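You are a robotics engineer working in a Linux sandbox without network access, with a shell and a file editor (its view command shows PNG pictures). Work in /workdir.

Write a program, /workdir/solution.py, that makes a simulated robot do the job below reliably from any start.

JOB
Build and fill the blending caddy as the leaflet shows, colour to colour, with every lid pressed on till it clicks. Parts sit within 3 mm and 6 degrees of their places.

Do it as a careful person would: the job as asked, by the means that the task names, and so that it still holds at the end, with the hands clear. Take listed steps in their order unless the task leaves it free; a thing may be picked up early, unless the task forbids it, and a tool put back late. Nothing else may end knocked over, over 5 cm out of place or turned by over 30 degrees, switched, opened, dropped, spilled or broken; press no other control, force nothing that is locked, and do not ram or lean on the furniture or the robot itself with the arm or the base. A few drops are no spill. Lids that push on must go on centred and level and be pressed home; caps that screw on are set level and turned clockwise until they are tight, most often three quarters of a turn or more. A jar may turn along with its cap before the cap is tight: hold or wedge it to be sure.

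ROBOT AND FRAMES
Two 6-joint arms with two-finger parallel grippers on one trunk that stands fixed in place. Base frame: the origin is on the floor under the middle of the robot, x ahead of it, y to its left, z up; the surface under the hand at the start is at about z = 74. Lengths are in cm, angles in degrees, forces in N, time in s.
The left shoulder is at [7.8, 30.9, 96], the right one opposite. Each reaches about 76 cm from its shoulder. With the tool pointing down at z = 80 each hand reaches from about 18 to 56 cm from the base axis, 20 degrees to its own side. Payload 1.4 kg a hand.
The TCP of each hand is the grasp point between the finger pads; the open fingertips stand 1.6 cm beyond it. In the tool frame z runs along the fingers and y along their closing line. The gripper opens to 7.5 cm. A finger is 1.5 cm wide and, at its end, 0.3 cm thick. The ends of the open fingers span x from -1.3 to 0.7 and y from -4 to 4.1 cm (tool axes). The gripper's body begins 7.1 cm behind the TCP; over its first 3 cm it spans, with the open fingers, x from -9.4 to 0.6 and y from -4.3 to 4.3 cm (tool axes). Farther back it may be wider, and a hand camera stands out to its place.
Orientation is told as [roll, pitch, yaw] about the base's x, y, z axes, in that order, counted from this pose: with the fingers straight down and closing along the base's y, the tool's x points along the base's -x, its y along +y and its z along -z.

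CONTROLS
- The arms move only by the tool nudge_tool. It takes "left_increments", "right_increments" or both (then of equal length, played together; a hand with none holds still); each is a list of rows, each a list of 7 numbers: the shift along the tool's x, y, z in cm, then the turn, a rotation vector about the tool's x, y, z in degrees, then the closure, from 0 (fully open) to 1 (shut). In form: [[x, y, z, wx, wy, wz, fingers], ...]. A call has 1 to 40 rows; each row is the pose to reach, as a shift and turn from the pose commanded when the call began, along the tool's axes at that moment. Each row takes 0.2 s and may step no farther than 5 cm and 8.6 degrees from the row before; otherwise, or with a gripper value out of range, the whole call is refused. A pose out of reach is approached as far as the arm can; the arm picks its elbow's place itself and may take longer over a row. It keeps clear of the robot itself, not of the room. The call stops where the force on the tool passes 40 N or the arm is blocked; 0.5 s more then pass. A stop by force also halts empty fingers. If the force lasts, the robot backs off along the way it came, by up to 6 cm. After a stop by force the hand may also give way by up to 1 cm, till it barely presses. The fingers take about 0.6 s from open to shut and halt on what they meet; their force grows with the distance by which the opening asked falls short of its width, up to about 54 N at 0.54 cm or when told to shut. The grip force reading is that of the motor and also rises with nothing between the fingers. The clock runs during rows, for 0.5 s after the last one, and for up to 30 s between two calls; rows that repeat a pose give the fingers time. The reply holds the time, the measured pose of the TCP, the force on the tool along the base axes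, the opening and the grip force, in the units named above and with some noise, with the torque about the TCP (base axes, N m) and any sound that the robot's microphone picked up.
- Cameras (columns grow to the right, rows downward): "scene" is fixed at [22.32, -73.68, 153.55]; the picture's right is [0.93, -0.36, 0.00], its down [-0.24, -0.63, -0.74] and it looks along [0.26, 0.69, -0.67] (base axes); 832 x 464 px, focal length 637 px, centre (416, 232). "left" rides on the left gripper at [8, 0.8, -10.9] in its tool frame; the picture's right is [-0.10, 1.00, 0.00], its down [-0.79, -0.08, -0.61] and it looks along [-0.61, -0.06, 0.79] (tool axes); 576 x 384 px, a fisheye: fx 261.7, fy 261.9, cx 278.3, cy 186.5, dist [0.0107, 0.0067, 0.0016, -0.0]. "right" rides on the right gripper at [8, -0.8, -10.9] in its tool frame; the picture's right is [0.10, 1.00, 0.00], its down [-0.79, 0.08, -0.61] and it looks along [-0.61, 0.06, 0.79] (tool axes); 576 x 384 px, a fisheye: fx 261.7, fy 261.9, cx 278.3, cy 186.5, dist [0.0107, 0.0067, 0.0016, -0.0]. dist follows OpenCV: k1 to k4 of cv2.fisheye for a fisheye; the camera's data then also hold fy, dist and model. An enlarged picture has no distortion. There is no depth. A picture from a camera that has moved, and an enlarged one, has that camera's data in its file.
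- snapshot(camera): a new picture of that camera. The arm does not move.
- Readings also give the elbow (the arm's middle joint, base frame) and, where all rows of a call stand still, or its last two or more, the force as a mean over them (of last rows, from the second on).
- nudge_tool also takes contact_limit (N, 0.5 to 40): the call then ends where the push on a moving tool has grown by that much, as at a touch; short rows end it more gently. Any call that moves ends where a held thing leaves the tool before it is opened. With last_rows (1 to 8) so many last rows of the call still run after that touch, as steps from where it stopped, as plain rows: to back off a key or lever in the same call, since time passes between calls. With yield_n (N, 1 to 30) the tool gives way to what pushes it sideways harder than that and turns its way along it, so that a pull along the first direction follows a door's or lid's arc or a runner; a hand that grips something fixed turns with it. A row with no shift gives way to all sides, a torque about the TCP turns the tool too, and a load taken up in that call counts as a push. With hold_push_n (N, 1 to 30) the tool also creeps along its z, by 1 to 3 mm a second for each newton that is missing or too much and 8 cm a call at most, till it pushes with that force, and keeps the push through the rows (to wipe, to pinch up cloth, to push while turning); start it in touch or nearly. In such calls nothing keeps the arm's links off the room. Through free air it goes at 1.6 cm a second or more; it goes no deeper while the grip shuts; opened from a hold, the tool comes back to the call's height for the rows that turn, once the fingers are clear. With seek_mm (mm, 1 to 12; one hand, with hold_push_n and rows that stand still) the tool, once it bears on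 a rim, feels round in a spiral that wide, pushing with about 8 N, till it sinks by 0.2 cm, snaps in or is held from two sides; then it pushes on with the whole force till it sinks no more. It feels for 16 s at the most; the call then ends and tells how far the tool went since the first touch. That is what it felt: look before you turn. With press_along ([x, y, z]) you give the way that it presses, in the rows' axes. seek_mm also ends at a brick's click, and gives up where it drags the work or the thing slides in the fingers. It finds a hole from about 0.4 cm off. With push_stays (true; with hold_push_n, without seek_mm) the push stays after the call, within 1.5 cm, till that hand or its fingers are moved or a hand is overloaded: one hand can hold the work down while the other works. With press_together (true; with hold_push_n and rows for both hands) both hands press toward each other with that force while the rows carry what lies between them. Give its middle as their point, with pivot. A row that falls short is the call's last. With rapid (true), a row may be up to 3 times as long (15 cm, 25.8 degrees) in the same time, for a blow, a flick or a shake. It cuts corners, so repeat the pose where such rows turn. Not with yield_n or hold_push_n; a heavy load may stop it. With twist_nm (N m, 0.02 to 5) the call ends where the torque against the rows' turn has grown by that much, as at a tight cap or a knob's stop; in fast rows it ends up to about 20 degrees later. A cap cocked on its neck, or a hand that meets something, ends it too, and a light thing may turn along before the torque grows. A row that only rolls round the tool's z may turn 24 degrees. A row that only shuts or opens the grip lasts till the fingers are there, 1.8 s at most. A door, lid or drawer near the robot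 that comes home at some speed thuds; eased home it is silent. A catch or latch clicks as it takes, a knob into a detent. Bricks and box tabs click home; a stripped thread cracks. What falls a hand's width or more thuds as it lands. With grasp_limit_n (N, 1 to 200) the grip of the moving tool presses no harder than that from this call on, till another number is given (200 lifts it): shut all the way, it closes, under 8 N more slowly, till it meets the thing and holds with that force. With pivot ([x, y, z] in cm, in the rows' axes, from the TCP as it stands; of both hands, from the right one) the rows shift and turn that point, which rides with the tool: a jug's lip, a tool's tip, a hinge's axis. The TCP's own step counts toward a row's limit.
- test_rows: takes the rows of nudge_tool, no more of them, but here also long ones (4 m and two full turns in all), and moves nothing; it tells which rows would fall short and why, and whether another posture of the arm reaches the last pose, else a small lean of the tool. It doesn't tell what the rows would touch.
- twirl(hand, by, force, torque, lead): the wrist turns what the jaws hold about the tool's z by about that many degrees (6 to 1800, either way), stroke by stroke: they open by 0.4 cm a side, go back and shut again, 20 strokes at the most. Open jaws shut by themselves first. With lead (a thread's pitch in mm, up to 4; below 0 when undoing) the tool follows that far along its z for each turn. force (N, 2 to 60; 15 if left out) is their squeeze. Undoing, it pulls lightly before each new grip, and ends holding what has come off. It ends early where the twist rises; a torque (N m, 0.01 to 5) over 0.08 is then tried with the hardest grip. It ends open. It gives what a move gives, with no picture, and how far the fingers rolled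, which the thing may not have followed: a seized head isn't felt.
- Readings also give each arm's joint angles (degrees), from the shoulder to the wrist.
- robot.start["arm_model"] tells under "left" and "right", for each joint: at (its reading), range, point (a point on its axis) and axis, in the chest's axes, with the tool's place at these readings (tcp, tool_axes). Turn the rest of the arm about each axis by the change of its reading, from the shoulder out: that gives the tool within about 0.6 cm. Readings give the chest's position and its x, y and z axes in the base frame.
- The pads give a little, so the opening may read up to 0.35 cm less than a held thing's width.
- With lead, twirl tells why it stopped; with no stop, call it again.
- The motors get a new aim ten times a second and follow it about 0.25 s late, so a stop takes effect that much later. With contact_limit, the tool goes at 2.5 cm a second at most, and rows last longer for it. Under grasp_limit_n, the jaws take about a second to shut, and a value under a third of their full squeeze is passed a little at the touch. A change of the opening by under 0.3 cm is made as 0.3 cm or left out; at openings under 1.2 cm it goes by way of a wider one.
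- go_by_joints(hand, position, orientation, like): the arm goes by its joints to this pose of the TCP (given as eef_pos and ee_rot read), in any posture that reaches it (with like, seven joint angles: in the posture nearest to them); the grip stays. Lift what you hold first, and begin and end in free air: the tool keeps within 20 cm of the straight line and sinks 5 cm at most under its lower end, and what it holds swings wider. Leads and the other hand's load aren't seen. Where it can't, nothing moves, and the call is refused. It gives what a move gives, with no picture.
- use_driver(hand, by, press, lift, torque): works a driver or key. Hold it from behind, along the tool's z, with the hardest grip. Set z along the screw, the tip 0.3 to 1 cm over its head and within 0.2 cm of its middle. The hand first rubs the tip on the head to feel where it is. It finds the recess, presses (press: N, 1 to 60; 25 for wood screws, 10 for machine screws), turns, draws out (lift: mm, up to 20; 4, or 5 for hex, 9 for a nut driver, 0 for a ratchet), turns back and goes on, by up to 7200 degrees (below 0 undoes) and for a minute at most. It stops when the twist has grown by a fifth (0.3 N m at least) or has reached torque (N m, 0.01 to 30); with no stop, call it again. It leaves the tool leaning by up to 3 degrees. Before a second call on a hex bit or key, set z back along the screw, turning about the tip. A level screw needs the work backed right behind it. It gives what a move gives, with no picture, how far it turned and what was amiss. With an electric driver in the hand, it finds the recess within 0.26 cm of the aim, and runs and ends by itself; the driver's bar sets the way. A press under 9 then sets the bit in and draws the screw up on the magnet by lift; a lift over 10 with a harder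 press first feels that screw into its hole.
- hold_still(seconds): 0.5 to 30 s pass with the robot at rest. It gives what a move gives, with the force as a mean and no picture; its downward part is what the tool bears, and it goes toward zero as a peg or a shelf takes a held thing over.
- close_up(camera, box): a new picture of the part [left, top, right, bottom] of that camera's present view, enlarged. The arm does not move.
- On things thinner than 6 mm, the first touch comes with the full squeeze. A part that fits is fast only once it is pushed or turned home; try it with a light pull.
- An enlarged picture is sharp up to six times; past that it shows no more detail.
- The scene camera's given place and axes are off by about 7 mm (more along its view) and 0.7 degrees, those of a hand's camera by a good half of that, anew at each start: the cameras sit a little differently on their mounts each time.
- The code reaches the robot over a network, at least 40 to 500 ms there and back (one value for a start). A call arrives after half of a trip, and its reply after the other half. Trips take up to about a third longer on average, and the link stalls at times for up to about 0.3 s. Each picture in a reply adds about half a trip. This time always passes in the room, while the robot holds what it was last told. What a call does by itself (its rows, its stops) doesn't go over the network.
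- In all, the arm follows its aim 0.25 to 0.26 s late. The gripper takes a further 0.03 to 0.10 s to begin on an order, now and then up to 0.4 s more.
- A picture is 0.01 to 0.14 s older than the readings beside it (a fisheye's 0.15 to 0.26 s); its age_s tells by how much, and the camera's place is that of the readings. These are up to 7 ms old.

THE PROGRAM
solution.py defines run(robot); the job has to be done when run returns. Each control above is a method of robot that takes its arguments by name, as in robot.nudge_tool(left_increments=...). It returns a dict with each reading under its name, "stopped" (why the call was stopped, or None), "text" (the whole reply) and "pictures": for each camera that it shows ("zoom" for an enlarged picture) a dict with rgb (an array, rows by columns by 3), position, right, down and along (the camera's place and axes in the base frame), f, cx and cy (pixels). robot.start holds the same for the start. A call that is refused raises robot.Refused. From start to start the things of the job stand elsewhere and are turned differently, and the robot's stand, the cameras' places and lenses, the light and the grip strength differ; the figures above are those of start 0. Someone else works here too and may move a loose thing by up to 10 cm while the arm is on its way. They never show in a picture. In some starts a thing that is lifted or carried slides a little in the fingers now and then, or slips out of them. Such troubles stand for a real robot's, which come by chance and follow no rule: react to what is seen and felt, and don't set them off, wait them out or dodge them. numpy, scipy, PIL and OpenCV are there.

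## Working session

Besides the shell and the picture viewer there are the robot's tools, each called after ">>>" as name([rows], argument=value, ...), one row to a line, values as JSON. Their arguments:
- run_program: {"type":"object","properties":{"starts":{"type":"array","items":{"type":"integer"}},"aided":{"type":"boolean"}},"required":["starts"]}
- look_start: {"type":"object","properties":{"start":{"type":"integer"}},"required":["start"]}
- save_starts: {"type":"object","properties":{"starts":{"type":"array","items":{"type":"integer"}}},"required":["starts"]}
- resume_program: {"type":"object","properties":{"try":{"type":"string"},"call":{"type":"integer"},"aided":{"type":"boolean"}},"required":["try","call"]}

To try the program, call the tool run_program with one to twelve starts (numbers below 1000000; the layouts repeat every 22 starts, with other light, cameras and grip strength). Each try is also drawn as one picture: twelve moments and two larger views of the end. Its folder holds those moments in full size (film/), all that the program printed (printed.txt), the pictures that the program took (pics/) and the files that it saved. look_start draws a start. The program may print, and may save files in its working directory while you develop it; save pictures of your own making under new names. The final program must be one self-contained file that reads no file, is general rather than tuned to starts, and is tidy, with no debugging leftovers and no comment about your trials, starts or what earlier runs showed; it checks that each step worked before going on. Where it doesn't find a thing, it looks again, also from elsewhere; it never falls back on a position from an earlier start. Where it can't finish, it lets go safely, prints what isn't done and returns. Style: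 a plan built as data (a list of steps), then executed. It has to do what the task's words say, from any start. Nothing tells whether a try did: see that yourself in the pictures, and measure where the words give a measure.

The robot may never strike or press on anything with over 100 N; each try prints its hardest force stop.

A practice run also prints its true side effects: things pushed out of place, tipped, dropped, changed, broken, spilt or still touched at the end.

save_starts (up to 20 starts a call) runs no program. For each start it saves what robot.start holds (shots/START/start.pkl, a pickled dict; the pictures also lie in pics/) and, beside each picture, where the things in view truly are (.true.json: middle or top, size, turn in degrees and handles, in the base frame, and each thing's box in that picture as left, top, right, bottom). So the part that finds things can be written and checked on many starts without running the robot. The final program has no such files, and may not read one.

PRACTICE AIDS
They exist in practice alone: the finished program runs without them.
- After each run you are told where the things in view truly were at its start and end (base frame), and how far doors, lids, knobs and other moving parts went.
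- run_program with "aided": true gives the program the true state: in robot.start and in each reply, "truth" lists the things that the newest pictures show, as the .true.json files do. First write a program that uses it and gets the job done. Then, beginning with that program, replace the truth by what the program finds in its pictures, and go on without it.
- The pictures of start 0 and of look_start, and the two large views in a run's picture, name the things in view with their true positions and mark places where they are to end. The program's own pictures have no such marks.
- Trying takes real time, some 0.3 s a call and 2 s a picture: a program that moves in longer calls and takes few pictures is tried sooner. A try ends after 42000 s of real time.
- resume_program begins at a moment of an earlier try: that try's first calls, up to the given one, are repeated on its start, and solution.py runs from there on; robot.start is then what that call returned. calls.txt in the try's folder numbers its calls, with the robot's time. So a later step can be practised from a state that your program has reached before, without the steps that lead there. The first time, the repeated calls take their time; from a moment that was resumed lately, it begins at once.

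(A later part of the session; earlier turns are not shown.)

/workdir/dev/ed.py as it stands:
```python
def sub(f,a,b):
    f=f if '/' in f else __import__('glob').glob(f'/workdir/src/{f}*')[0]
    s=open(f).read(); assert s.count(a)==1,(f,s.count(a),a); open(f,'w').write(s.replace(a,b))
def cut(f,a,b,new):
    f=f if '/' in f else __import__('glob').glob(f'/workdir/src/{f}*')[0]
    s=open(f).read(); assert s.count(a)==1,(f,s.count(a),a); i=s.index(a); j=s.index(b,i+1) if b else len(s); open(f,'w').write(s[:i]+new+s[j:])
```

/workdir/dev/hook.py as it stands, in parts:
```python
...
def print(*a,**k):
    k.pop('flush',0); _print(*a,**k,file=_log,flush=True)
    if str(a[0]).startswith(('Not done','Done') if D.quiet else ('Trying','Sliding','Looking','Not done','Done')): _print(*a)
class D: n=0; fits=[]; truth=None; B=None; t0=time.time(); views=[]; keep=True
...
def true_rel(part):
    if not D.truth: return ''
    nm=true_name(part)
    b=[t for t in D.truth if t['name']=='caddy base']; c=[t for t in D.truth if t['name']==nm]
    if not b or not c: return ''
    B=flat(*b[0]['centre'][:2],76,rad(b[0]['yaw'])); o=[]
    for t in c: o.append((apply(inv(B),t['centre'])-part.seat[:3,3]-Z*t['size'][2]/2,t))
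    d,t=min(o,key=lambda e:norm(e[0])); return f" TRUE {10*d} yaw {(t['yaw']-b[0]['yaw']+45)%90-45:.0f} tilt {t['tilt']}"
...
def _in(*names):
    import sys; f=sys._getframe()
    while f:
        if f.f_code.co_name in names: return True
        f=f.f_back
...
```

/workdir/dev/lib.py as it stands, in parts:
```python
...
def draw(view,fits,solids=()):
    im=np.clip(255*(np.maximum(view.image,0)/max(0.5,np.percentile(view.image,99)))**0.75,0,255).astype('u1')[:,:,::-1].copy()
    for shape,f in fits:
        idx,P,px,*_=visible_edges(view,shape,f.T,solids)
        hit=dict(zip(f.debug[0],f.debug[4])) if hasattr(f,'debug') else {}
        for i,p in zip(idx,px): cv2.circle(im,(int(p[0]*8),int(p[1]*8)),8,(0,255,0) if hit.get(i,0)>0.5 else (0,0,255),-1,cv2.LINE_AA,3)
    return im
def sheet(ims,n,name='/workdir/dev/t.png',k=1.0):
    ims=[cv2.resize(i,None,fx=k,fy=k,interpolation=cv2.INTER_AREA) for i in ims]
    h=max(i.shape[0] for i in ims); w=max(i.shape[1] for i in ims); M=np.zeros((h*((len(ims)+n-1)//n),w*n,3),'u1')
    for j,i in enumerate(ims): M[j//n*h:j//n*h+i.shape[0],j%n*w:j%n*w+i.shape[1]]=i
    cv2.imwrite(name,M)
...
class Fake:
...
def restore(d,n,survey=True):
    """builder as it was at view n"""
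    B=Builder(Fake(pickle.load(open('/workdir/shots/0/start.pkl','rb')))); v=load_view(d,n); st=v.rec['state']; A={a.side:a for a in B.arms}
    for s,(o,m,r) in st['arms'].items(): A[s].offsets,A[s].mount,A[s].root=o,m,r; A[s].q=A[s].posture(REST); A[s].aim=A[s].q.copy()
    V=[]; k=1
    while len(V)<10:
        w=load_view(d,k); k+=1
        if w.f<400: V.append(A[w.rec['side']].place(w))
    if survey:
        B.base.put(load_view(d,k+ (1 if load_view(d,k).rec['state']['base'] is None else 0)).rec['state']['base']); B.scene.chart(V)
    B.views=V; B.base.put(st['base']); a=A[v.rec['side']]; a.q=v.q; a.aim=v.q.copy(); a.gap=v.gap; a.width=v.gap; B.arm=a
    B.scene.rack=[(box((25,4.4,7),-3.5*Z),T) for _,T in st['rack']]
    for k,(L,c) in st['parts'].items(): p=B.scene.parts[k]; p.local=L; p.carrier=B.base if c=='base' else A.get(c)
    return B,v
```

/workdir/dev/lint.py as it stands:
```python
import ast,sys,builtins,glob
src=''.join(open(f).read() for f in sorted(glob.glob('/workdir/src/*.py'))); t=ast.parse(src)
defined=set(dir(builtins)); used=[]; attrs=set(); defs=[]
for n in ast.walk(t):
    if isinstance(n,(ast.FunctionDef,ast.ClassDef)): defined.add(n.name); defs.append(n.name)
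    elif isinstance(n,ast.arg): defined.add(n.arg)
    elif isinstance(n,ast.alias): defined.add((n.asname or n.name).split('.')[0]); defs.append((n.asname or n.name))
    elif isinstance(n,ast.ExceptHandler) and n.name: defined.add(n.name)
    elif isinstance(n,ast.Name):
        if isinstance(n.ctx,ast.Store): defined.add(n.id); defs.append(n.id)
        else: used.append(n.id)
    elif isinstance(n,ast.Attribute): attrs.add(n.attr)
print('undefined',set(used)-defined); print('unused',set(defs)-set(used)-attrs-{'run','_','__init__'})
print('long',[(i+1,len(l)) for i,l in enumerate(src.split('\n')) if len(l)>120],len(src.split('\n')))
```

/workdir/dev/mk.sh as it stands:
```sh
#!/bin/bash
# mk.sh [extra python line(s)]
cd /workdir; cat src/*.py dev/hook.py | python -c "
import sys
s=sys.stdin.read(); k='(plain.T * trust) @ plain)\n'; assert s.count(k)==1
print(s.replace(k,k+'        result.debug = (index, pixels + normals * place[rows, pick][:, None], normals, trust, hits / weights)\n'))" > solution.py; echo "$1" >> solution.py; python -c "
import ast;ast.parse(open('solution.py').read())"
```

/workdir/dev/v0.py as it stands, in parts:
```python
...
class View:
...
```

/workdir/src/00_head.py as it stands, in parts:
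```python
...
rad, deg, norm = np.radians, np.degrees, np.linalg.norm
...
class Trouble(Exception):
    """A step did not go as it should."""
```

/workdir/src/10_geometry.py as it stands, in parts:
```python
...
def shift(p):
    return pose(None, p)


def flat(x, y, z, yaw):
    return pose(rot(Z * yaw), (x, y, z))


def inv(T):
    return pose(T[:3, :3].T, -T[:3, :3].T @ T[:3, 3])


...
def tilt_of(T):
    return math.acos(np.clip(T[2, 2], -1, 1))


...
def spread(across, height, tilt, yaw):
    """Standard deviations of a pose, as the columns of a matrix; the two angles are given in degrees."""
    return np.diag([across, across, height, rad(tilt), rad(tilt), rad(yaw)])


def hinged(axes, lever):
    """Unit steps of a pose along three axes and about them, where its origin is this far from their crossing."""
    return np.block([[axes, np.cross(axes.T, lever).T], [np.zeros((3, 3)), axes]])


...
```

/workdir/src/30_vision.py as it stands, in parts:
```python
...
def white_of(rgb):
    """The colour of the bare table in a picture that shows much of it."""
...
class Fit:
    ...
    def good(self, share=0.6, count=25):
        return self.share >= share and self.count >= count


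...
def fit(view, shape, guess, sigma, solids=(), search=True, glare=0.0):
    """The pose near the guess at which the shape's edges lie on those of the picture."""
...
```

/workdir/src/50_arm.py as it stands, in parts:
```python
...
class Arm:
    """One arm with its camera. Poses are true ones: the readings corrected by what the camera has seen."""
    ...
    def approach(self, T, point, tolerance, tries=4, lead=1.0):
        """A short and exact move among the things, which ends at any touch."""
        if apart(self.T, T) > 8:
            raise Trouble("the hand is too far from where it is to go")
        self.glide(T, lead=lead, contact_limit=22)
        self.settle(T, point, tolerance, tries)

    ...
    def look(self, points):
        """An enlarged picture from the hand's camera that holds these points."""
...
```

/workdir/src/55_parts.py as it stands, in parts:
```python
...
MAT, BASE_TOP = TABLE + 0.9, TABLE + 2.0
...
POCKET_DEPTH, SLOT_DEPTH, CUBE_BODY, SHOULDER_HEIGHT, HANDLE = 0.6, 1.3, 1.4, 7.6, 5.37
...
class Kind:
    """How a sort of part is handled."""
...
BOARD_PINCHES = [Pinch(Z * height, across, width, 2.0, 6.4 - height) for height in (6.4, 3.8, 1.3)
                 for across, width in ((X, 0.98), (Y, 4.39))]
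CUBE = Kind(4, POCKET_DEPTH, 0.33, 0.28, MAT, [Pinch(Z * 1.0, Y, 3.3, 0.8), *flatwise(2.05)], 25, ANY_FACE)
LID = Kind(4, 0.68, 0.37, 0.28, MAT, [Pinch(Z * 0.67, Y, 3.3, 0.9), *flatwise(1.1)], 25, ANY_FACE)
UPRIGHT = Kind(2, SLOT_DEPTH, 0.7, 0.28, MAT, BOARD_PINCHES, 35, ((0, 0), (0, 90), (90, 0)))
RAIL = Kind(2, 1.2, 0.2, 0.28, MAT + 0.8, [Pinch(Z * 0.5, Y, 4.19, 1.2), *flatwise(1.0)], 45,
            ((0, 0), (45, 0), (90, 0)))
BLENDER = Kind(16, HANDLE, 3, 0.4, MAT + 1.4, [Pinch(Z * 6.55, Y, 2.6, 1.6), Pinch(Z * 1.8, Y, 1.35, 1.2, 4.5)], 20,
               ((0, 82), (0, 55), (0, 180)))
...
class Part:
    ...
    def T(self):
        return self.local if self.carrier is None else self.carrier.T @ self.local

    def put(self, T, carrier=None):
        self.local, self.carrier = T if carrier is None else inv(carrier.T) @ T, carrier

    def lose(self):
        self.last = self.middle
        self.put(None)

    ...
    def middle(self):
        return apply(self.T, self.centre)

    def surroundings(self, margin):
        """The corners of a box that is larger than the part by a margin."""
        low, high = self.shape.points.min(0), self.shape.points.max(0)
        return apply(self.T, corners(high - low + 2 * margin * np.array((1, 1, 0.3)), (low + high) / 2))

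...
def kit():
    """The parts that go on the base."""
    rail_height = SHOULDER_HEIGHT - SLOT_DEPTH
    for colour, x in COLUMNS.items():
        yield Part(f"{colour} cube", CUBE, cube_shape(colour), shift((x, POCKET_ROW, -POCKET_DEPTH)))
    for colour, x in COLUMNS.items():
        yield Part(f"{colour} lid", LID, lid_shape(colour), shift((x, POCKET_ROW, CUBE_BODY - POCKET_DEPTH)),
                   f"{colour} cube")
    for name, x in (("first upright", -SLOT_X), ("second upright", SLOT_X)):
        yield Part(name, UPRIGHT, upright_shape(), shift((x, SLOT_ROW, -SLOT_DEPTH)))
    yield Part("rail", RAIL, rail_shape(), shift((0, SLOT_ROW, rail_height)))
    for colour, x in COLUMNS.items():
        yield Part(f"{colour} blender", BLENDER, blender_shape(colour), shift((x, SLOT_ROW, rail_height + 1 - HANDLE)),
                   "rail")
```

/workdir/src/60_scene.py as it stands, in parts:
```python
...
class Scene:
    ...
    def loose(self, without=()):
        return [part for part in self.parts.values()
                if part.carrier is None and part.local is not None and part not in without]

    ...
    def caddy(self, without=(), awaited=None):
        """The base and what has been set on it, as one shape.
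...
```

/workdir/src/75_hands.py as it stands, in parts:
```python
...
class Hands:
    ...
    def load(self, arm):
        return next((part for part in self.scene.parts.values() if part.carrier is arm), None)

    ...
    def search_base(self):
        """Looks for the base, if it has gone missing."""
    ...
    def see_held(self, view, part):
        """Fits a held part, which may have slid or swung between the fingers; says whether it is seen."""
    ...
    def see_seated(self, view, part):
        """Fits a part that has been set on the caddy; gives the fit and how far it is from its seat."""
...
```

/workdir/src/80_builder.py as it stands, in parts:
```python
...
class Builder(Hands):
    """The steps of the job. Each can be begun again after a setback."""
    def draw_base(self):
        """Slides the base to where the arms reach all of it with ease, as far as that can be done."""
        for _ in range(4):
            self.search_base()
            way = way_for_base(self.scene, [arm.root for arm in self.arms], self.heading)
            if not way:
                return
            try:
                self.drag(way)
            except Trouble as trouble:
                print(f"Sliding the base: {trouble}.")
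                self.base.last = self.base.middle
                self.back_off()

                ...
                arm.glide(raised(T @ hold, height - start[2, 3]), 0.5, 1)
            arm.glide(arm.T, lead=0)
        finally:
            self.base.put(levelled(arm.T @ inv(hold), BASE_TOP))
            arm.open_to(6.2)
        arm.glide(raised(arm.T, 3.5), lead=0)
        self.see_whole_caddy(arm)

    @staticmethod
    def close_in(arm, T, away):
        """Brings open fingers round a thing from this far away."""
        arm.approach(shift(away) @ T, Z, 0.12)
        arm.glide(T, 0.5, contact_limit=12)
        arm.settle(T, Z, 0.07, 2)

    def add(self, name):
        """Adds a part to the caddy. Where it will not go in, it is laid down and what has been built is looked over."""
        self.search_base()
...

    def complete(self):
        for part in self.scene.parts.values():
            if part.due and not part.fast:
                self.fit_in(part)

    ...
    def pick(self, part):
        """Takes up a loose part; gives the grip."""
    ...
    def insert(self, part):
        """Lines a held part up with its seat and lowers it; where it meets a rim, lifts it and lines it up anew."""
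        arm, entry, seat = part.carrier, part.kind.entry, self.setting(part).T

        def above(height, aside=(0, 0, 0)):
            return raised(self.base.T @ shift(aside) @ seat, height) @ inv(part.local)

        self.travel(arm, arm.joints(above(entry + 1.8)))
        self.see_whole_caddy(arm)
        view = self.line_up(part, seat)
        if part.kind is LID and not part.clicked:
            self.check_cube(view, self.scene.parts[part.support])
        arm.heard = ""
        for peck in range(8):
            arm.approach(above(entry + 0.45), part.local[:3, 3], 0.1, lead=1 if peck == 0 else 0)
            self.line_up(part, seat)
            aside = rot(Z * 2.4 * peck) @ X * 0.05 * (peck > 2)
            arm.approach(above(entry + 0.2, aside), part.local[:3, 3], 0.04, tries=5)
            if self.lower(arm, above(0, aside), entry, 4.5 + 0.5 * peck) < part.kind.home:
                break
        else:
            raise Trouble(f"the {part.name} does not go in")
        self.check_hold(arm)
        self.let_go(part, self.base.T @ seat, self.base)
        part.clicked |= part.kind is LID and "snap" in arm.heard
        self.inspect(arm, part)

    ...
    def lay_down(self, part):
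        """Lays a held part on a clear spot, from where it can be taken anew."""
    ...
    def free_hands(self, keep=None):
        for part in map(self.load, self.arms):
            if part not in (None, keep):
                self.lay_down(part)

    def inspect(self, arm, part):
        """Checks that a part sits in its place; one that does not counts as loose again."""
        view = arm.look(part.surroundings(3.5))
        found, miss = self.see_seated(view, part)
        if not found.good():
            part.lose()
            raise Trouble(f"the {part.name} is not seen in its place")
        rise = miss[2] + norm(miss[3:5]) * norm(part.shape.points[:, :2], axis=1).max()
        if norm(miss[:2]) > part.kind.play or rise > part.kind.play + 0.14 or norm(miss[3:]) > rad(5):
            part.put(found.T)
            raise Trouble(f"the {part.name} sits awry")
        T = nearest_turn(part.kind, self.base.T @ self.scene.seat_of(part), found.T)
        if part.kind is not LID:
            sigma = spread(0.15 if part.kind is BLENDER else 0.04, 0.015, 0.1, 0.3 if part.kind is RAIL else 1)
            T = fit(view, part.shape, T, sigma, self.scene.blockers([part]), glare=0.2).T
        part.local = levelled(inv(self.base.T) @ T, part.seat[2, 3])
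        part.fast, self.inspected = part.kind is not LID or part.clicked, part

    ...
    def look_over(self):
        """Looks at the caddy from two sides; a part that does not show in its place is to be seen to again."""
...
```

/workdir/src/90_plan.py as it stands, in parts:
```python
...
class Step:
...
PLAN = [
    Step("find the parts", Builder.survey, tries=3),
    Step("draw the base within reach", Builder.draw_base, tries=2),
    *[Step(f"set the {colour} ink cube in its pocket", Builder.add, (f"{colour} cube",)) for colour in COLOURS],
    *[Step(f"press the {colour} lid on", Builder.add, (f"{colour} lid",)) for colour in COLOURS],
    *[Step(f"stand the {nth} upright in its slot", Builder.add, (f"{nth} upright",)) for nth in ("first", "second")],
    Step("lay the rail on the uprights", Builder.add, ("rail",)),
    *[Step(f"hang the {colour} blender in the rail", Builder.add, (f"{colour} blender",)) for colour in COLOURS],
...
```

```bash
cd /workdir/dev; sed -n 1,88p ../src/30_vision.py; cat ../runs/048_start113/pics/854_zoom.json; ls ../runs/048_start113/pics | grep zoom.png | sort -n | awk -F_ '{printf "%s ",$1}'; echo; grep close_up ../runs/048_start113/calls.txt | awk '{printf "%s ",$1}'
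```

```text
# ---------------------------------------------------------------- pictures

# Hue in degrees, its tolerance, and the range of saturation of each coloured stuff.
TINTS = {"pink": (334, 16, 0.36, 1.1), "orange": (24, 9, 0.68, 1.1), "yellow": (49, 9, 0.66, 1.1),
         "teal": (184, 12, 0.40, 1.1), "purple": (268, 20, 0.36, 1.1), "wood": (33, 11, 0.28, 0.74),
         "mat": (158, 16, 0.10, 0.46)}


def likeness(hsv, stuff, pale=1.0):
    """From 0 to 1: how much these colours look like the stuff, paled by glare or not."""
    hue, tolerance, least, most = TINTS[stuff]
    least = least * np.minimum(pale, np.clip(1.8 - 1.6 * hsv[..., 2], 0.65, 1))
    off = np.abs((hsv[..., 0] - hue + 180) % 360 - 180)
    return (np.clip(2 - off / tolerance, 0, 1) * np.clip((hsv[..., 1] - least) / 0.1 + 0.7, 0, 1)
            * np.clip((most - hsv[..., 1]) / 0.1 + 0.7, 0, 1) * np.clip(hsv[..., 2] / 0.04 - 1, 0, 1))


def camera_pose(picture):
    u, _, v = np.linalg.svd(np.array([picture["right"], picture["down"], picture["along"]], float).T)
    return pose(u @ v, picture["position"])


def white_of(rgb):
    """The colour of the bare table in a picture that shows much of it."""
    pixels = cv2.blur(rgb.astype(np.float32) / 255, (5, 5))[::4, ::4].reshape(-1, 3)
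    white = np.ones(3)
    for limit in (0.3, 0.12, 0.08):
        even = pixels / white
        plain = pixels[np.ptp(even, axis=1) < limit * even.max(1)]
        if len(plain) < 50:
            break
        light = plain.mean(1)
        white = np.median(plain[light >= np.percentile(light, 65)], axis=0)
    return white


class View:
    """An undistorted picture, with the pose of its camera and the solids that ride with the camera."""

    def __init__(self, picture, white):
        self.T, self.eye, self.covers = camera_pose(picture), np.array(picture["position"]), []
        self.f, self.centre = picture["f"], np.array([picture["cx"], picture["cy"]]) - 0.5
        image = picture["rgb"].astype(np.float32) * (0.7 / 255 / white).astype(np.float32)
        self.image = cv2.GaussianBlur(image, (0, 0), 0.8)
        self.size, self.masks = np.array(image.shape[1::-1]), {}

    def project(self, points):
        p = (np.asarray(points, float) - self.eye) @ self.T[:3, :3]
        return p[..., :2] / np.maximum(p[..., 2:], 1e-2) * self.f + self.centre

    def sample(self, pixels):
        pixels = np.clip(pixels, -9, 9999).astype(np.float32)
        return cv2.remap(self.image, pixels[..., 0], pixels[..., 1], cv2.INTER_LINEAR,
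                         borderMode=cv2.BORDER_REPLICATE)

    def colours(self, points):
        """Hue, saturation and value at a grid of points."""
        return cv2.cvtColor(self.sample(self.project(points)), cv2.COLOR_RGB2HSV)

    def shows(self, points, solids=(), margin=4):
        """Which points are in the picture and not behind the hand or one of the solids."""
        points = np.atleast_2d(points)
        pixels = self.project(points)
        seen = ((pixels > margin) & (pixels < self.size - margin)).all(1)
        index = np.flatnonzero(seen)
        seen[index] = ~hidden(self.eye, points[index], [*self.covers, *solids], 0.04)
        return seen

    def mask(self, stuff):
        """For each pixel, how much it looks like the stuff."""
        if stuff not in self.masks:
            hsv = cv2.cvtColor(cv2.GaussianBlur(self.image, (0, 0), 0.8), cv2.COLOR_RGB2HSV)
            self.masks[stuff] = np.pad(likeness(hsv, stuff)[1:-1, 1:-1], 1).astype(np.float32)
        return self.masks[stuff]

    def ink(self):
        """For each pixel: above zero on print, below zero on plain paper, and zero on the dark hand."""
        light = cv2.blur(self.image.min(2), (5, 5))
        paper = cv2.dilate(light, np.ones((35, 35)))
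        ink = (np.clip((0.9 - light / (paper + 1e-3)) / 0.2, 0, 1) - 0.4) * (light > 0.15) * (paper > 0.45)
        return np.pad(ink[1:-1, 1:-1], 1)

    def lookup(self, mask, points):
        u, v = np.moveaxis(np.clip(self.project(points) + 0.5, 0, self.size - 1).astype(int), -1, 0)
        return mask[v, u]


{"position": [22.59, 3.3, 96.44], "right": [-0.8509, 0.5241, -0.0355], "down": [0.33, 0.5858, 0.7402], "along": [0.4088, 0.6181, -0.6714], "f": 638.4, "cx": 249.0, "cy": 420.0, "age_s": 0.186}005 008 010 011 014 016 020 023 025 026 029 031 038 045 051 084 090 098 101 102 104 123 127 138 140 141 146 165 169 177 179 180 182 200 203 218 222 231 234 235 241 258 261 272 275 276 279 296 300 307 310 311 318 337 340 341 359 364 366 367 369 381 384 385 406 412 415 416 418 435 438 439 457 463 467 468 471 482 485 486 505 511 514 515 520 533 536 537 554 561 564 565 568 584 602 617 622 624 627 632 637 639 641 644 648 652 657 663 666 673 676 698 703 705 706 711 725 731 734 751 754 757 765 767 768 771 785 805 808 815 817 818 825 854 857 865 868 869 875 894 900 907 909 910 916 938 945 953 955 956 960 982 987 997 999 1004 1007 1012 1015 1021 1024 1029 1032 1037 1040 1045 1050 1075 1078 1081 1082 1087 1094 1097 1100 1103 1107 1113 1117 1120 1123 1128 1130 1132 1135 1140 1143 1145 1149 1151 1153 1155 1157 1160 1162 1164 1166 1168 1171 1173 1175 1178 
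4 6 8 9 11 13 16 18 20 21 23 25 29 34 38 66 70 77 79 80 82 99 102 112 114 115 119 137 140 147 149 150 152 168 171 185 188 197 199 200 206 222 225 235 238 239 242 258 261 268 271 272 278 296 299 300 317 322 324 325 327 338 341 342 362 368 370 371 373 390 393 394 411 417 420 421 424 435 438 439 457 463 466 467 471 484 487 488 504 511 514 515 518 533 551 565 570 572 575 579 584 586 588 591 594 598 602 608 611 618 621 642 647 649 650 654 668 674 677 693 696 699 707 709 710 713 726 746 749 756 758 759 765 794 797 805 807 808 814 833 839 846 848 849 855 876 883 891 893 894 898 920 924 934 936 941 944 949 952 957 960 965 968 973 976 981 985 1010 1013 1016 1017 1022 1028 1031 1034 1037 1041 1047 1050 1053 1056 1061 1063 1065 1068 1073 1076 1078 1081 1083 1085 1087 1089 1092 1094 1096 1098 1100 1103 1105 1107 1110 
```

```bash
cd /workdir/dev; cat > t10.py <<'E'
from lib import *
def pic(n,run='048_start113'):
    p=json.load(open(f'/workdir/runs/{run}/pics/{n:03d}_zoom.json')); p['rgb']=cv2.imread(f'/workdir/runs/{run}/pics/{n:03d}_zoom.png')[:,:,::-1].copy(); return p
white=white_of(pic(26)['rgb'])
B=Builder(Fake(pickle.load(open('/workdir/shots/0/start.pkl','rb'))))
ims=[]
for n,name in ((617,'first upright'),(805,'first upright'),(854,'second upright')):
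    v=View(pic(n),white); v.covers=[]
    for k,p in B.scene.parts.items():
        if p.kind in (CUBE,LID) or k==name: p.local,p.carrier=p.seat,B.base
        else: p.local=p.carrier=None
    part=B.scene.parts[name]
    B.base.put(flat(40.4,7.0,BASE_TOP,rad(141)))
    cad=B.scene.caddy([part])
    best=max((fit(v,cad,shift((dx,dy,0))@B.base.T,hinged(v.T[:3,:3],B.base.T[:3,3]-v.eye)@spread(0.7,0.7,3,2)) for dx in(-1.5,0,1.5) for dy in (-1.5,0,1.5)),key=lambda f:f.count)
    B.base.put(best.T); print(n,'base',best.share,best.count)
    try: f,miss=B.see_seated(v,part)
    except Trouble as e: print(e); continue
    print('   ',f.share,f.count,miss[:3],deg(miss[3:]))
    ims.append(draw(v,[(cad,best),(part.shape,f)]))
sheet(ims,3)
E
python t10.py
```

```text
617 base 0.7539436097358738 179.3707241922617
    0.3463804934117379 45.7222251303494 [-0.511  0.43  -0.021] [ 3.941  1.548 -2.458]
805 base 0.6509228386466527 115.79917299523949
    0.9164183776161887 126.00752692222595 [-0.053 -0.046  0.061] [-1.188 -0.089 -0.444]
854 base 0.5655481505074393 97.93597322337328
    0.5262242516174036 71.56649821996689 [-0.141  0.107 -0.011] [2.124 2.984 0.993]
```

View /workdir/dev/t.png

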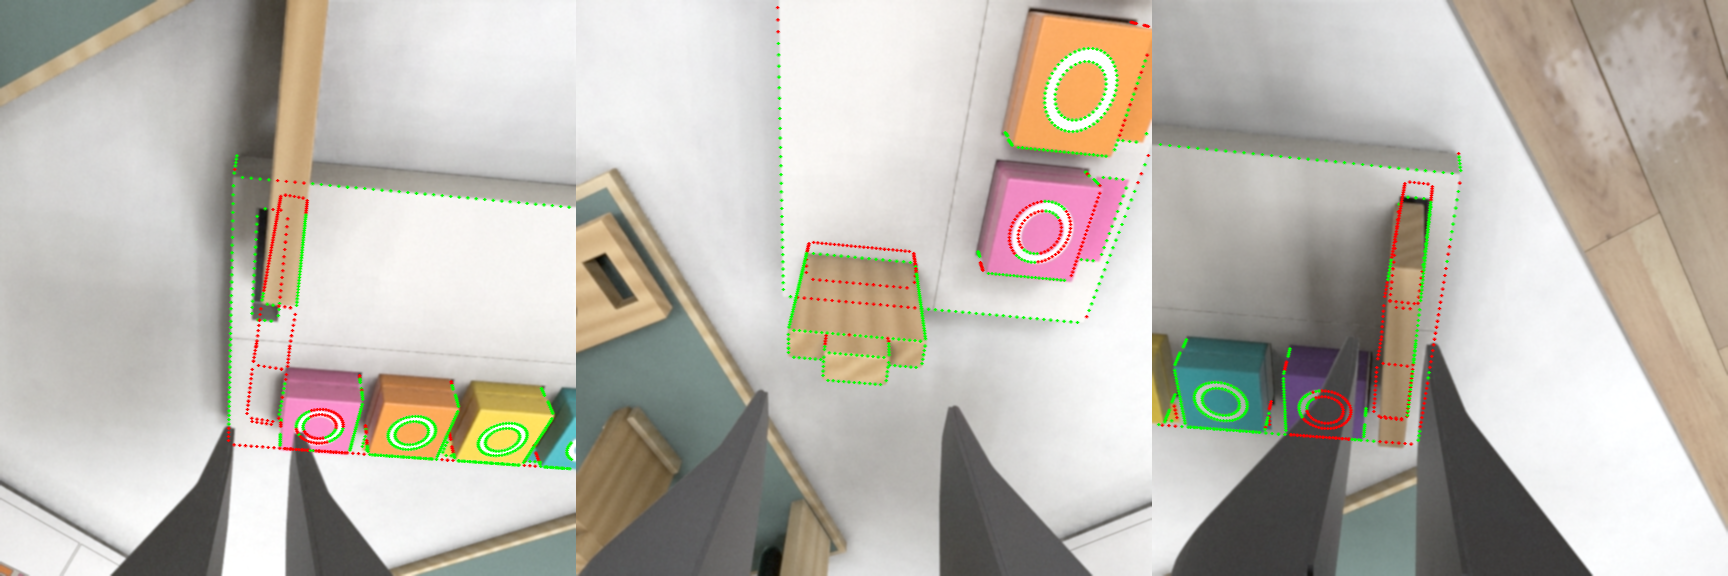

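```bash
cd /workdir/dev; cat > e1.py <<'E'
from ed import *
sub('55','UPRIGHT = Kind(2, SLOT_DEPTH, 0.7, 0.28, MAT, BOARD_PINCHES, 35,','UPRIGHT = Kind(2, SLOT_DEPTH, 0.2, 0.28, MAT, BOARD_PINCHES, 50,')
sub('80','''            if self.lower(arm, above(0, aside), entry, 4.5 + 0.5 * peck) < part.kind.home:
                break
''','''            if self.lower(arm, above(0, aside), entry, 4.5 + 0.5 * peck) < part.kind.home and not self.has_swung(part):
                break
''')
sub('80','''    @staticmethod
    def lower(arm''','''    def has_swung(self, part):
        """Whether a lowered upright has only given way between the fingers, with a corner on the rim of its slot."""
        return (part.kind is UPRIGHT and self.see_held(part.carrier.look(part.surroundings(0.5)), part)
                and tilt_of(inv(self.base.T) @ part.T) > rad(7))

    @staticmethod
    def lower(arm''')
sub('80','''        if not found.good():
            part.lose()
            raise Trouble(f"the {part.name} is not seen in its place")
        rise = miss[2] + norm''','''        if not found.good(0.75 if part.kind is UPRIGHT else 0.6):
            part.lose()
            raise Trouble(f"the {part.name} is not seen in its place")
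        rise = abs(miss[2]) + norm''')
sub('80','''        self.search_base()
        for part in filter(None, map(self.load, self.arms)):
''','''        self.search_base()
        rail = self.scene.parts["rail"]
        if self.setbacks % 2 == 0 and rail in self.scene.loose() and rail.middle[2] > BASE_TOP + 3:
            self.pick(rail)
        for part in filter(None, map(self.load, self.arms)):
''')
sub('90','''    Step("lay the rail''','''    Step("look the lids and uprights over", Builder.check_caddy, tries=6),
    Step("lay the rail''')
E
python e1.py; python lint.py; grep -n "def loose" -A5 ../src/60_scene.py; grep -n "^def tilt_of" -A4 ../src/10_geometry.py; sed -n 120,285p ../src/60_scene.py
```

```text
undefined set()
unused set()
long [] 2145
83:    def loose(self, without=()):
84-        return [part for part in self.parts.values()
85-                if part.carrier is None and part.local is not None and part not in without]
86-
87-    def seat_of(self, part):
88-        """A part's seat in the base's frame, moved along with the part that is to bear it."""
47:def tilt_of(T):
48-    return math.acos(np.clip(T[2, 2], -1, 1))
49-
50-
51-def moved(T, step):

    def fixtures(self, without=()):
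        """The solids of the parts that are in no hand, and of the rack."""
        return self.things(without).solids[1:] + [solid for shape, T in self.rack for solid in placed(shape.solids, T)]

    def blockers(self, without=()):
        """The solids that may hide a part from a camera."""
        there = self.base.local is not None and self.base not in without
        return self.fixtures(without) + (placed(self.base.shape.solids, self.base.T) if there else [])

    def taken(self, points, without=()):
        """Which of these points are in or just over another known thing."""
        solids = self.fixtures(without)
        return np.min([outside(points, solid) for solid in solids] or [np.full(len(points), 9)], axis=0) < 0.25

    def vacant(self, cells, without=()):
        """For each cell of the map, how far it lies inside these cells and from the loose parts."""
        cells = cells & self.table & (GRID[..., 0] > 20)
        for part in self.loose(without):
            cells = cells & ~footprint(apply(part.T, part.shape.points), 0.5)
        return depth_in(cells)

    def clearings(self, part):
        """Spots near a part's seat where there is room to lay it down, each with the map of that room."""
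        seat, spots = (self.base.T @ part.seat)[:3, 3], []
        beside = ~footprint(apply(self.base.T, self.base.shape.points), 0.5)
        for cells, height in ((self.bare, TABLE), (self.mats, MAT)):
            depth = self.vacant(cells & beside, [part])
            spots += [(spot + Z * height, depth) for spot in GRID[::8, ::8][depth[::8, ::8] > 3.2]]
        return sorted(spots, key=lambda entry: norm(entry[0] - seat))[:24]

    def lying(self, part, T):
        """The ways in which a small part seen at T may lie: flat, or leaning on the edge of a tray."""
        for shape, tray in self.trays:
            local, half = apply(inv(tray), T[:3, 3])[:2], shape.points[:, :2].max(0)
            out = local - np.clip(local, 1 - half, half - 1)
            if norm(out) < 3.5:
                leaning = turned(levelled(T, TABLE + 0.65), np.cross(Z, unit(tray[:3, :2] @ out)) * rad(20), T[:3, 3])
                return [levelled(T, MAT)] + [leaning] * int(norm(out) > 0) + [levelled(T, TABLE)] * int(norm(out) > 2)
        return [levelled(T, TABLE)]

    def posts(self, views):
        """The likeliest poses of boards that stand on a tray, by where all views see wood at several heights."""
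        wood = np.mean([vote(views, MAT + height, lambda hsv: likeness(hsv, "wood")) for height in (2, 3.5, 5, 6.5)], 0)
        free = (depth_in(self.mats) > -3) & ~self.taken((GRID + Z * (MAT + 3)).reshape(-1, 3)).reshape(wood.shape)
        yaws, board, found = rad(np.arange(0, 180, 10)), np.linspace(-2 * Y, 2 * Y, 7), []
        cells = GRID[free]
        scores = np.zeros((len(yaws), len(cells)))
        for (k, yaw), (x, weight) in itertools.product(enumerate(yaws), ((0, 1), (-2, -0.3), (2, -0.3))):
            scores[k] += weight * wood[tuple(cell_of(cells[:, None] + (board + X * x) @ rot(Z * yaw).T).T)].mean(0)
        while len(found) < 5 and scores.size and scores.max() > 0.3:
            k, cell = np.unravel_index(scores.argmax(), scores.shape)
            found.append(flat(*cells[cell, :2], MAT, yaws[k]))
            scores[:, norm(cells - cells[cell], axis=1) < 4] = 0
        return found

    def guesses(self, part, views, cells):
        """The merit, view and pose of each fit of a part that is worth a closer look."""
        rest, small = shift(Z * part.kind.foot), part.kind in (CUBE, LID)
        spots = GRID[cells]
        spots = spots[~self.taken(spots + apply(rest, part.centre), [part])]
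        solids, fits = self.blockers([part]), []
        posts = self.posts(views) if part.kind is UPRIGHT else []
        if part.kind is BLENDER:
            solids = solids + [hull(corners((200, 200, 1), Z * (part.kind.foot + HANDLE - 0.9)))]
        for view in views:
            for T in posts or candidates(view, part.shape, rest, spots, 2 if part.kind is RAIL else 4, solids):
                for guess in self.lying(part, T) if small else [T]:
                    found = fit(view, part.shape, guess, spread(0.4, 0.3, 5 if small else 1.5, 7), solids)
                    if found.good(0.4, 20):
                        fits.append((merit(found) - 0.005 * norm(view.eye - T[:3, 3]), view, found.T))
        return fits

    def spot(self, parts, views, cells):
        """Gives each of these parts the likeliest place on these cells that no other part has."""
        ranked = []
        for part in parts:
            part.put(None)
        for part in parts:
            fits = self.guesses(part, views, cells)
            for score, view, T in fits:
                backing = [s for s, other, U in fits if other is not view and norm(U[:2, 3] - T[:2, 3]) < 1.8]
                ranked.append((score + 0.4 * max(backing + [0.2]), part, T))
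        for _, part, T in sorted(ranked, key=lambda entry: -entry[0]):
            if part.local is None and not self.taken(apply(T, part.centre)[None])[0]:
                part.put(T)

    def sightings(self, part, view, spots, count):
        """Rough poses in which a part may have come to rest on these spots, by the colours in a view."""
        solids, below = self.blockers([part]), self.below(part)
        rests = [shift(Z * height) for height in (part.kind.foot, BASE_TOP + part.seat[2, 3])]
        rests += [raised(T, level) for T in part.rests() for level in LEVELS]
        found = []
        for rest in rests:
            for T in candidates(view, part.shape, rest, spots, count, solids):
                new = all(apart(T, other) > 1 for other in found)
                if new and room(below, part.shape, T) < 1.3 and not self.buried(part, T):
                    found.append(T)
        return found

    def below(self, part):
        return joined([(self.ground(), np.eye(4)), (self.things([part]), np.eye(4))])

    def buried(self, part, T):
        """Whether a part at T would have its middle inside something else."""
        return clearance(apply(T, part.centre)[None], [*TABLETOP.solids, *self.blockers([part])]) < -0.15

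    def recognise(self, part, view, around, radius):
        """The best fit in a near view of a part that may lie in any way within a radius of a point."""
        solids, below = self.blockers([part]), self.below(part)
        spots = GRID[self.table & (norm(GRID[..., :2] - around[:2], axis=2) < radius)]

        def tried(T, turn):
            middle = apply(T, part.centre)
            sigma = hinged(np.eye(3), T[:3, 3] - middle) @ spread(0.3, 1, 6, 4 if part.kind is RAIL else 9)
            sigma[:3, 2] = 1.2 * unit(middle - view.eye)
            found = fit(view, part.shape, turned(T, turn, middle), sigma, solids)
            afloat = max(room(below, part.shape, found.T), TABLE - apply(found.T, part.shape.points)[:, 2].min())
            found.share *= np.clip(1.8 - afloat, 0, 1) * (not self.buried(part, found.T))
            return found

        fits = [Fit(np.eye(4))]
        for T in self.sightings(part, view, spots, 3):
            yaws = range(0, 360, 180 if part.kind is UPRIGHT else 30) if 0.5 < tilt_of(T) < 2 else (0, 30, 60)
            fits += [tried(T, Z * rad(yaw)) for yaw in yaws[:1 if part.kind is RAIL else None]]
            if max(fits, key=evidence).good(0.9, 150):
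                break
        for _ in range(2):
            leads = sorted(fits, key=lambda found: found.count * found.share)[-3:]
            if not max(fits, key=evidence).good(0.9, 100):
                leans = [rot(Z * k * math.pi / 4) @ X * rad(8 if part.kind is RAIL else 20) for k in range(8)]
                fits += [tried(lead.T, lean) for lead in leads for lean in leans if lead.good(0.3, 10)]
        return max(fits, key=evidence)

    def hints(self, part, views):
        """A few points at which wide views show something like a part that is lying in any way."""
        solids, points = self.blockers([part]), []
        fits = [fit(view, part.shape, T, spread(0.5, 0.6, 5, 10), solids)
                for view in views for T in self.sightings(part, view, GRID[self.table], 2)]
        for found in sorted(fits, key=lambda found: found.count * found.share, reverse=True):
            point = apply(found.T, part.centre)
            if all(norm(point - other) > 5 for other in points):
                points.append(point)
        return points[:3]

    def spot_all(self, views):
        """Finds the rail, the blenders that hang side by side in their rack, and then the rest."""
        blenders = [part for part in self.parts.values() if part.kind is BLENDER]
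        self.spot([self.parts["rail"]] + blenders, views, self.table)
        seen = {part: part.T[:3, 3] for part in blenders if part.local is not None}
        rows = [[part for part in seen if norm(seen[part] - point) < 20] for point in seen.values()]
        row = max(rows, key=len, default=[])
        if len(row) > 2:
            self.spot([part for part in blenders if part not in row], views,
                      footprint(np.array([seen[part] for part in row]), 6))
            feet = np.array([part.T[:3, 3] for part in blenders if part.local is not None])
            along = np.linalg.svd(feet[:, :2] - feet[:, :2].mean(0))[2][0]
            top = flat(*feet[:, :2].mean(0), np.median(feet[:, 2]) + HANDLE, math.atan2(along[1], along[0]))
            self.rack = [(box((25, 4.4, 7), -3.5 * Z), top)]
        self.spot([part for part in self.parts.values() if part.kind in (CUBE, LID, UPRIGHT)], views, self.table)


TABLETOP = box((200, 200, 10), (0, 0, TABLE - 5))
```

```bash
cd /workdir/dev; cat > e2.py <<'E'
from ed import *
cut('80','''        self.search_base()
        rail = self.scene.parts["rail"]''','''    def complete(self)''','''        self.search_base()
        part = self.scene.parts[name]
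        if part.kind is RAIL and self.setbacks % 2 == 0 and part in self.scene.loose() and part.middle[2] > BASE_TOP + 3:
            self.free_hands()
            self.pick(part)
        for held in filter(None, map(self.load, self.arms)):
            if self.setbacks % (6 if held.kind is BLENDER else 2) == 0:
                self.lay_down(held)
                self.look_over()
        part.due = True
        self.complete()

''')
sub('80','''        if part.kind is RAIL and self.setbacks % 2 == 0 and part in self.scene.loose() and part.middle[2] > BASE_TOP + 3:
''','''        askew = part.kind is RAIL and part in self.scene.loose() and part.middle[2] > BASE_TOP + 3
        if askew and self.setbacks % 2 == 0:
''')
E
python e2.py; python lint.py; cat > swing.py <<'E'
D.quiet=False
PLAN[:]=[s for s in PLAN if not any(w in s.words for w in ('cube','lid on','blender'))]
_grip=Arm.grip
def grip(self,width,squeeze):
    weak=_in('pick') and not D.B.scene.parts['first upright'].fast
    _grip(self,width,18 if weak else squeeze)
Arm.grip=grip
_lo2=Builder.lower; D.off=0
def lower(arm,T,entry,force):
    if _in('insert') and D.off<2 and D.B.load(arm).name=='first upright':
        D.off+=1; d=shift(D.B.base.T[:3,1]*0.2*(-1)**D.off); arm.approach(d@arm.T,Z,0.05); T=d@T; force=8; print('   OFFSET')
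    return _lo2(arm,T,entry,force)
Builder.lower=staticmethod(lower)
_hs=Builder.has_swung
def has_swung(self,part):
    r=_hs(self,part)
    if part.kind is UPRIGHT: print('   swung',r,'%.1f'%deg(tilt_of(inv(self.base.T)@part.T)),true_rel(part))
    return r
Builder.has_swung=has_swung
E
./mk.sh "$(cat swing.py)"
```

```text
undefined set()
unused set()
long [] 2147
```

>>> run_program(starts=[113,99,92,32], aided=true)

```text
start 113: the program ran to its end; ended at 642 s after 324 calls; force stops 0; side effects: none; picture: runs/049_start113/film.png
truly, at the start (base frame, cm): caddy base middle [50.3, 6.2, 75.0], turned 158.0 degrees; pink ink cube middle [43.2, 32.1, 75.9], turned -63.0 degrees; pink mini blender middle [55.0, -29.9, 80.0], turned -103.0 degrees; orange ink cube middle [41.0, 40.7, 75.9], turned -110.0 degrees; orange mini blender middle [58.1, -16.5, 80.0], turned -103.0 degrees; yellow ink cube middle [51.4, 47.1, 75.9], turned -3.0 degrees; yellow mini blender middle [53.9, -34.4, 80.0], turned -103.0 degrees; teal ink cube middle [50.6, 29.3, 75.9], turned 155.0 degrees; teal mini blender middle [57.0, -21.0, 80.0], turned -103.0 degrees; purple ink cube middle [54.8, 39.1, 75.9], turned -21.0 degrees; purple mini blender middle [56.0, -25.5, 80.0], turned -103.0 degrees; wooden upright middle [48.6, -17.6, 79.3], turned -103.0 degrees; wooden upright middle [45.9, -29.3, 79.3], turned -103.0 degrees; tool rail middle [39.1, -21.6, 76.2], turned -103.0 degrees; pink lid middle [35.8, 31.7, 75.4], turned 151.0 degrees; orange lid middle [50.3, 23.5, 75.4], turned 79.0 degrees
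truly, at the end (base frame, cm): caddy base middle [40.3, 7.0, 75.0], turned 141.0 degrees; pink ink cube middle [43.2, 32.1, 75.9], turned -63.0 degrees; pink mini blender middle [55.0, -30.0, 80.0], turned -103.0 degrees; orange ink cube middle [41.0, 40.7, 75.9], turned -110.0 degrees; orange mini blender middle [58.1, -16.5, 80.0], turned -103.0 degrees; yellow ink cube middle [51.4, 47.1, 75.9], turned -3.0 degrees; yellow mini blender middle [53.9, -34.4, 80.0], turned -103.0 degrees; teal ink cube middle [50.6, 29.3, 75.9], turned 155.0 degrees; teal mini blender middle [57.0, -21.0, 80.0], turned -103.0 degrees; purple ink cube middle [54.8, 39.1, 75.9], turned -21.0 degrees; purple mini blender middle [56.0, -25.5, 80.0], turned -103.0 degrees; wooden upright middle [29.6, 11.6, 79.1], turned -39.0 degrees; wooden upright middle [46.9, -2.7, 79.1], turned -39.0 degrees; tool rail middle [29.5, -3.7, 75.6], turned -85.0 degrees; pink lid middle [35.8, 31.7, 75.4], turned 151.0 degrees; orange lid middle [50.3, 23.5, 75.4], turned 79.0 degrees
Trying to stand the first upright in its slot: the first upright has shifted in the hand.
Trying to look the caddy over: the first upright is not seen in its place.
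Trying to look the caddy over: the fingers stopped at 4.9 cm instead of 4.4.
Trying to look the caddy over: stopped in row 4 (left hand): the force on the tool changed by as much as was asked; the commanded pose now lies on the row's line, as far along as the tool got.
Trying to look the caddy over: the first upright is not seen in the hand.
Not done STEP look the caddy over
Not done: look the caddy over

start 99: the program ran to its end; ended at 505 s after 248 calls; force stops 0; side effects: none; picture: runs/049_start99/film.png
truly, at the start (base frame, cm): caddy base middle [49.7, 11.6, 75.0], turned -82.0 degrees; pink ink cube middle [43.0, 37.3, 75.9], turned -86.0 degrees; pink mini blender middle [52.2, -25.4, 80.0], turned -96.0 degrees; orange ink cube middle [31.3, 44.7, 75.9], turned 79.0 degrees; orange mini blender middle [53.5, -11.6, 80.0], turned -96.0 degrees; yellow ink cube middle [54.1, 39.2, 75.9], turned -117.0 degrees; yellow mini blender middle [51.7, -29.9, 80.0], turned -96.0 degrees; teal ink cube middle [35.7, 30.3, 75.9], turned -46.0 degrees; teal mini blender middle [53.1, -16.2, 80.0], turned -96.0 degrees; purple ink cube middle [36.5, 43.4, 75.9], turned 166.0 degrees; purple mini blender middle [52.6, -20.8, 80.0], turned -96.0 degrees; wooden upright middle [44.2, -13.9, 79.3], turned -96.0 degrees; wooden upright middle [43.1, -25.9, 79.3], turned -96.0 degrees; tool rail middle [35.4, -19.1, 76.2], turned -96.0 degrees; pink lid middle [33.8, 36.5, 75.4], turned 126.0 degrees; orange lid middle [30.3, 51.8, 75.2], turned -128.0 degrees
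truly, at the end (base frame, cm): caddy base middle [30.9, 7.8, 75.0], turned -80.0 degrees; pink ink cube middle [43.0, 37.3, 75.9], turned -86.0 degrees; pink mini blender middle [52.2, -25.4, 80.0], turned -96.0 degrees; orange ink cube middle [31.3, 44.7, 75.9], turned 79.0 degrees; orange mini blender middle [53.5, -11.6, 80.0], turned -96.0 degrees; yellow ink cube middle [54.1, 39.2, 75.9], turned -117.0 degrees; yellow mini blender middle [51.7, -29.9, 80.0], turned -96.0 degrees; teal ink cube middle [35.7, 30.3, 75.9], turned -46.0 degrees; teal mini blender middle [53.1, -16.2, 80.0], turned -96.0 degrees; purple ink cube middle [36.5, 43.4, 75.9], turned 166.0 degrees; purple mini blender middle [52.6, -20.8, 80.0], turned -96.0 degrees; wooden upright middle [32.3, 19.4, 79.1], turned -80.0 degrees; wooden upright middle [36.1, -2.7, 79.1], turned -80.0 degrees; tool rail middle [34.2, 8.4, 82.8], turned -80.0 degrees; pink lid middle [33.8, 36.5, 75.4], turned 126.0 degrees; orange lid middle [30.3, 51.8, 75.2], turned -128.0 degrees
Trying to stand the first upright in its slot: stopped in row 18 (right hand): the held thing left the tool; the commanded pose is now the measured one.
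Done: the caddy is built and filled.

start 92: the program ran to its end; ended at 382 s after 199 calls; force stops 0; side effects: none; picture: runs/049_start92/film.png
truly, at the start (base frame, cm): caddy base middle [49.6, -3.8, 75.0], turned -97.0 degrees; pink ink cube middle [51.5, 36.9, 75.9], turned -68.0 degrees; pink mini blender middle [57.3, -43.5, 80.0], turned -97.0 degrees; orange ink cube middle [38.5, 29.6, 75.9], turned -10.0 degrees; orange mini blender middle [59.1, -29.8, 80.0], turned -97.0 degrees; yellow ink cube middle [41.9, 15.4, 75.9], turned -113.0 degrees; yellow mini blender middle [56.7, -48.1, 80.0], turned -97.0 degrees; teal ink cube middle [44.5, 35.4, 75.9], turned -163.0 degrees; teal mini blender middle [58.5, -34.4, 80.0], turned -97.0 degrees; purple ink cube middle [34.5, 23.9, 75.5], turned 18.0 degrees; purple mini blender middle [57.9, -39.0, 80.0], turned -97.0 degrees; wooden upright middle [49.7, -31.9, 79.3], turned -97.0 degrees; wooden upright middle [48.2, -43.8, 79.3], turned -97.0 degrees; tool rail middle [40.7, -36.7, 76.2], turned -97.0 degrees; pink lid middle [54.1, 15.1, 75.4], turned -130.0 degrees; orange lid middle [37.0, 38.0, 75.1], turned 106.0 degrees
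truly, at the end (base frame, cm): caddy base middle [33.2, -4.1, 75.0], turned -90.0 degrees; pink ink cube middle [51.5, 36.9, 75.9], turned -68.0 degrees; pink mini blender middle [57.3, -43.5, 80.0], turned -97.0 degrees; orange ink cube middle [38.5, 29.6, 75.9], turned -10.0 degrees; orange mini blender middle [59.1, -29.8, 80.0], turned -97.0 degrees; yellow ink cube middle [41.9, 15.4, 75.9], turned -113.0 degrees; yellow mini blender middle [56.7, -48.1, 80.0], turned -97.0 degrees; teal ink cube middle [44.5, 35.4, 75.9], turned -163.0 degrees; teal mini blender middle [58.5, -34.4, 80.0], turned -97.0 degrees; purple ink cube middle [34.5, 23.9, 75.5], turned 18.0 degrees; purple mini blender middle [57.9, -39.0, 80.0], turned -97.0 degrees; wooden upright middle [36.6, -15.3, 79.1], turned -90.0 degrees; wooden upright middle [36.4, 7.2, 79.1], turned -90.0 degrees; tool rail middle [36.5, -4.1, 82.8], turned 90.0 degrees; pink lid middle [54.1, 15.1, 75.4], turned -130.0 degrees; orange lid middle [37.0, 38.0, 75.1], turned 106.0 degrees
Done: the caddy is built and filled.

start 32: the program ran to its end; ended at 369 s after 176 calls; force stops 0; side effects: none; picture: runs/049_start32/film.png
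truly, at the start (base frame, cm): caddy base middle [49.1, 1.7, 75.0], turned -102.0 degrees; pink ink cube middle [47.9, 24.6, 75.9], turned -100.0 degrees; pink mini blender middle [51.5, -30.9, 80.0], turned -90.0 degrees; orange ink cube middle [43.5, 39.1, 75.9], turned 94.0 degrees; orange mini blender middle [51.5, -17.1, 80.0], turned -90.0 degrees; yellow ink cube middle [53.7, 33.7, 75.9], turned -89.0 degrees; yellow mini blender middle [51.5, -35.5, 80.0], turned -90.0 degrees; teal ink cube middle [40.7, 21.4, 75.9], turned 101.0 degrees; teal mini blender middle [51.5, -21.7, 80.0], turned -90.0 degrees; purple ink cube middle [30.1, 35.2, 75.0], turned -87.0 degrees; purple mini blender middle [51.5, -26.3, 80.0], turned -90.0 degrees; wooden upright middle [42.5, -20.3, 79.3], turned -90.0 degrees; wooden upright middle [42.5, -32.3, 79.3], turned -90.0 degrees; tool rail middle [34.2, -26.3, 76.2], turned -90.0 degrees; pink lid middle [55.6, 19.7, 75.4], turned 126.0 degrees; orange lid middle [36.8, 26.7, 75.4], turned 173.0 degrees
truly, at the end (base frame, cm): caddy base middle [30.8, 1.2, 75.0], turned -85.0 degrees; pink ink cube middle [47.9, 24.6, 75.9], turned -100.0 degrees; pink mini blender middle [51.5, -30.9, 80.0], turned -90.0 degrees; orange ink cube middle [43.5, 39.1, 75.9], turned 94.0 degrees; orange mini blender middle [51.5, -17.1, 80.0], turned -90.0 degrees; yellow ink cube middle [53.7, 33.7, 75.9], turned -89.0 degrees; yellow mini blender middle [51.5, -35.5, 80.0], turned -90.0 degrees; teal ink cube middle [40.7, 21.4, 75.9], turned 101.0 degrees; teal mini blender middle [51.5, -21.7, 80.0], turned -90.0 degrees; purple ink cube middle [30.1, 35.2, 75.0], turned -87.0 degrees; purple mini blender middle [51.5, -26.3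, 80.0], turned -90.0 degrees; wooden upright middle [35.1, -9.7, 79.1], turned -85.0 degrees; wooden upright middle [33.1, 12.6, 79.1], turned -85.0 degrees; tool rail middle [34.1, 1.5, 82.8], turned -85.0 degrees; pink lid middle [55.6, 19.7, 75.4], turned 126.0 degrees; orange lid middle [36.8, 26.7, 75.4], turned 173.0 degrees
Done: the caddy is built and filled.
```

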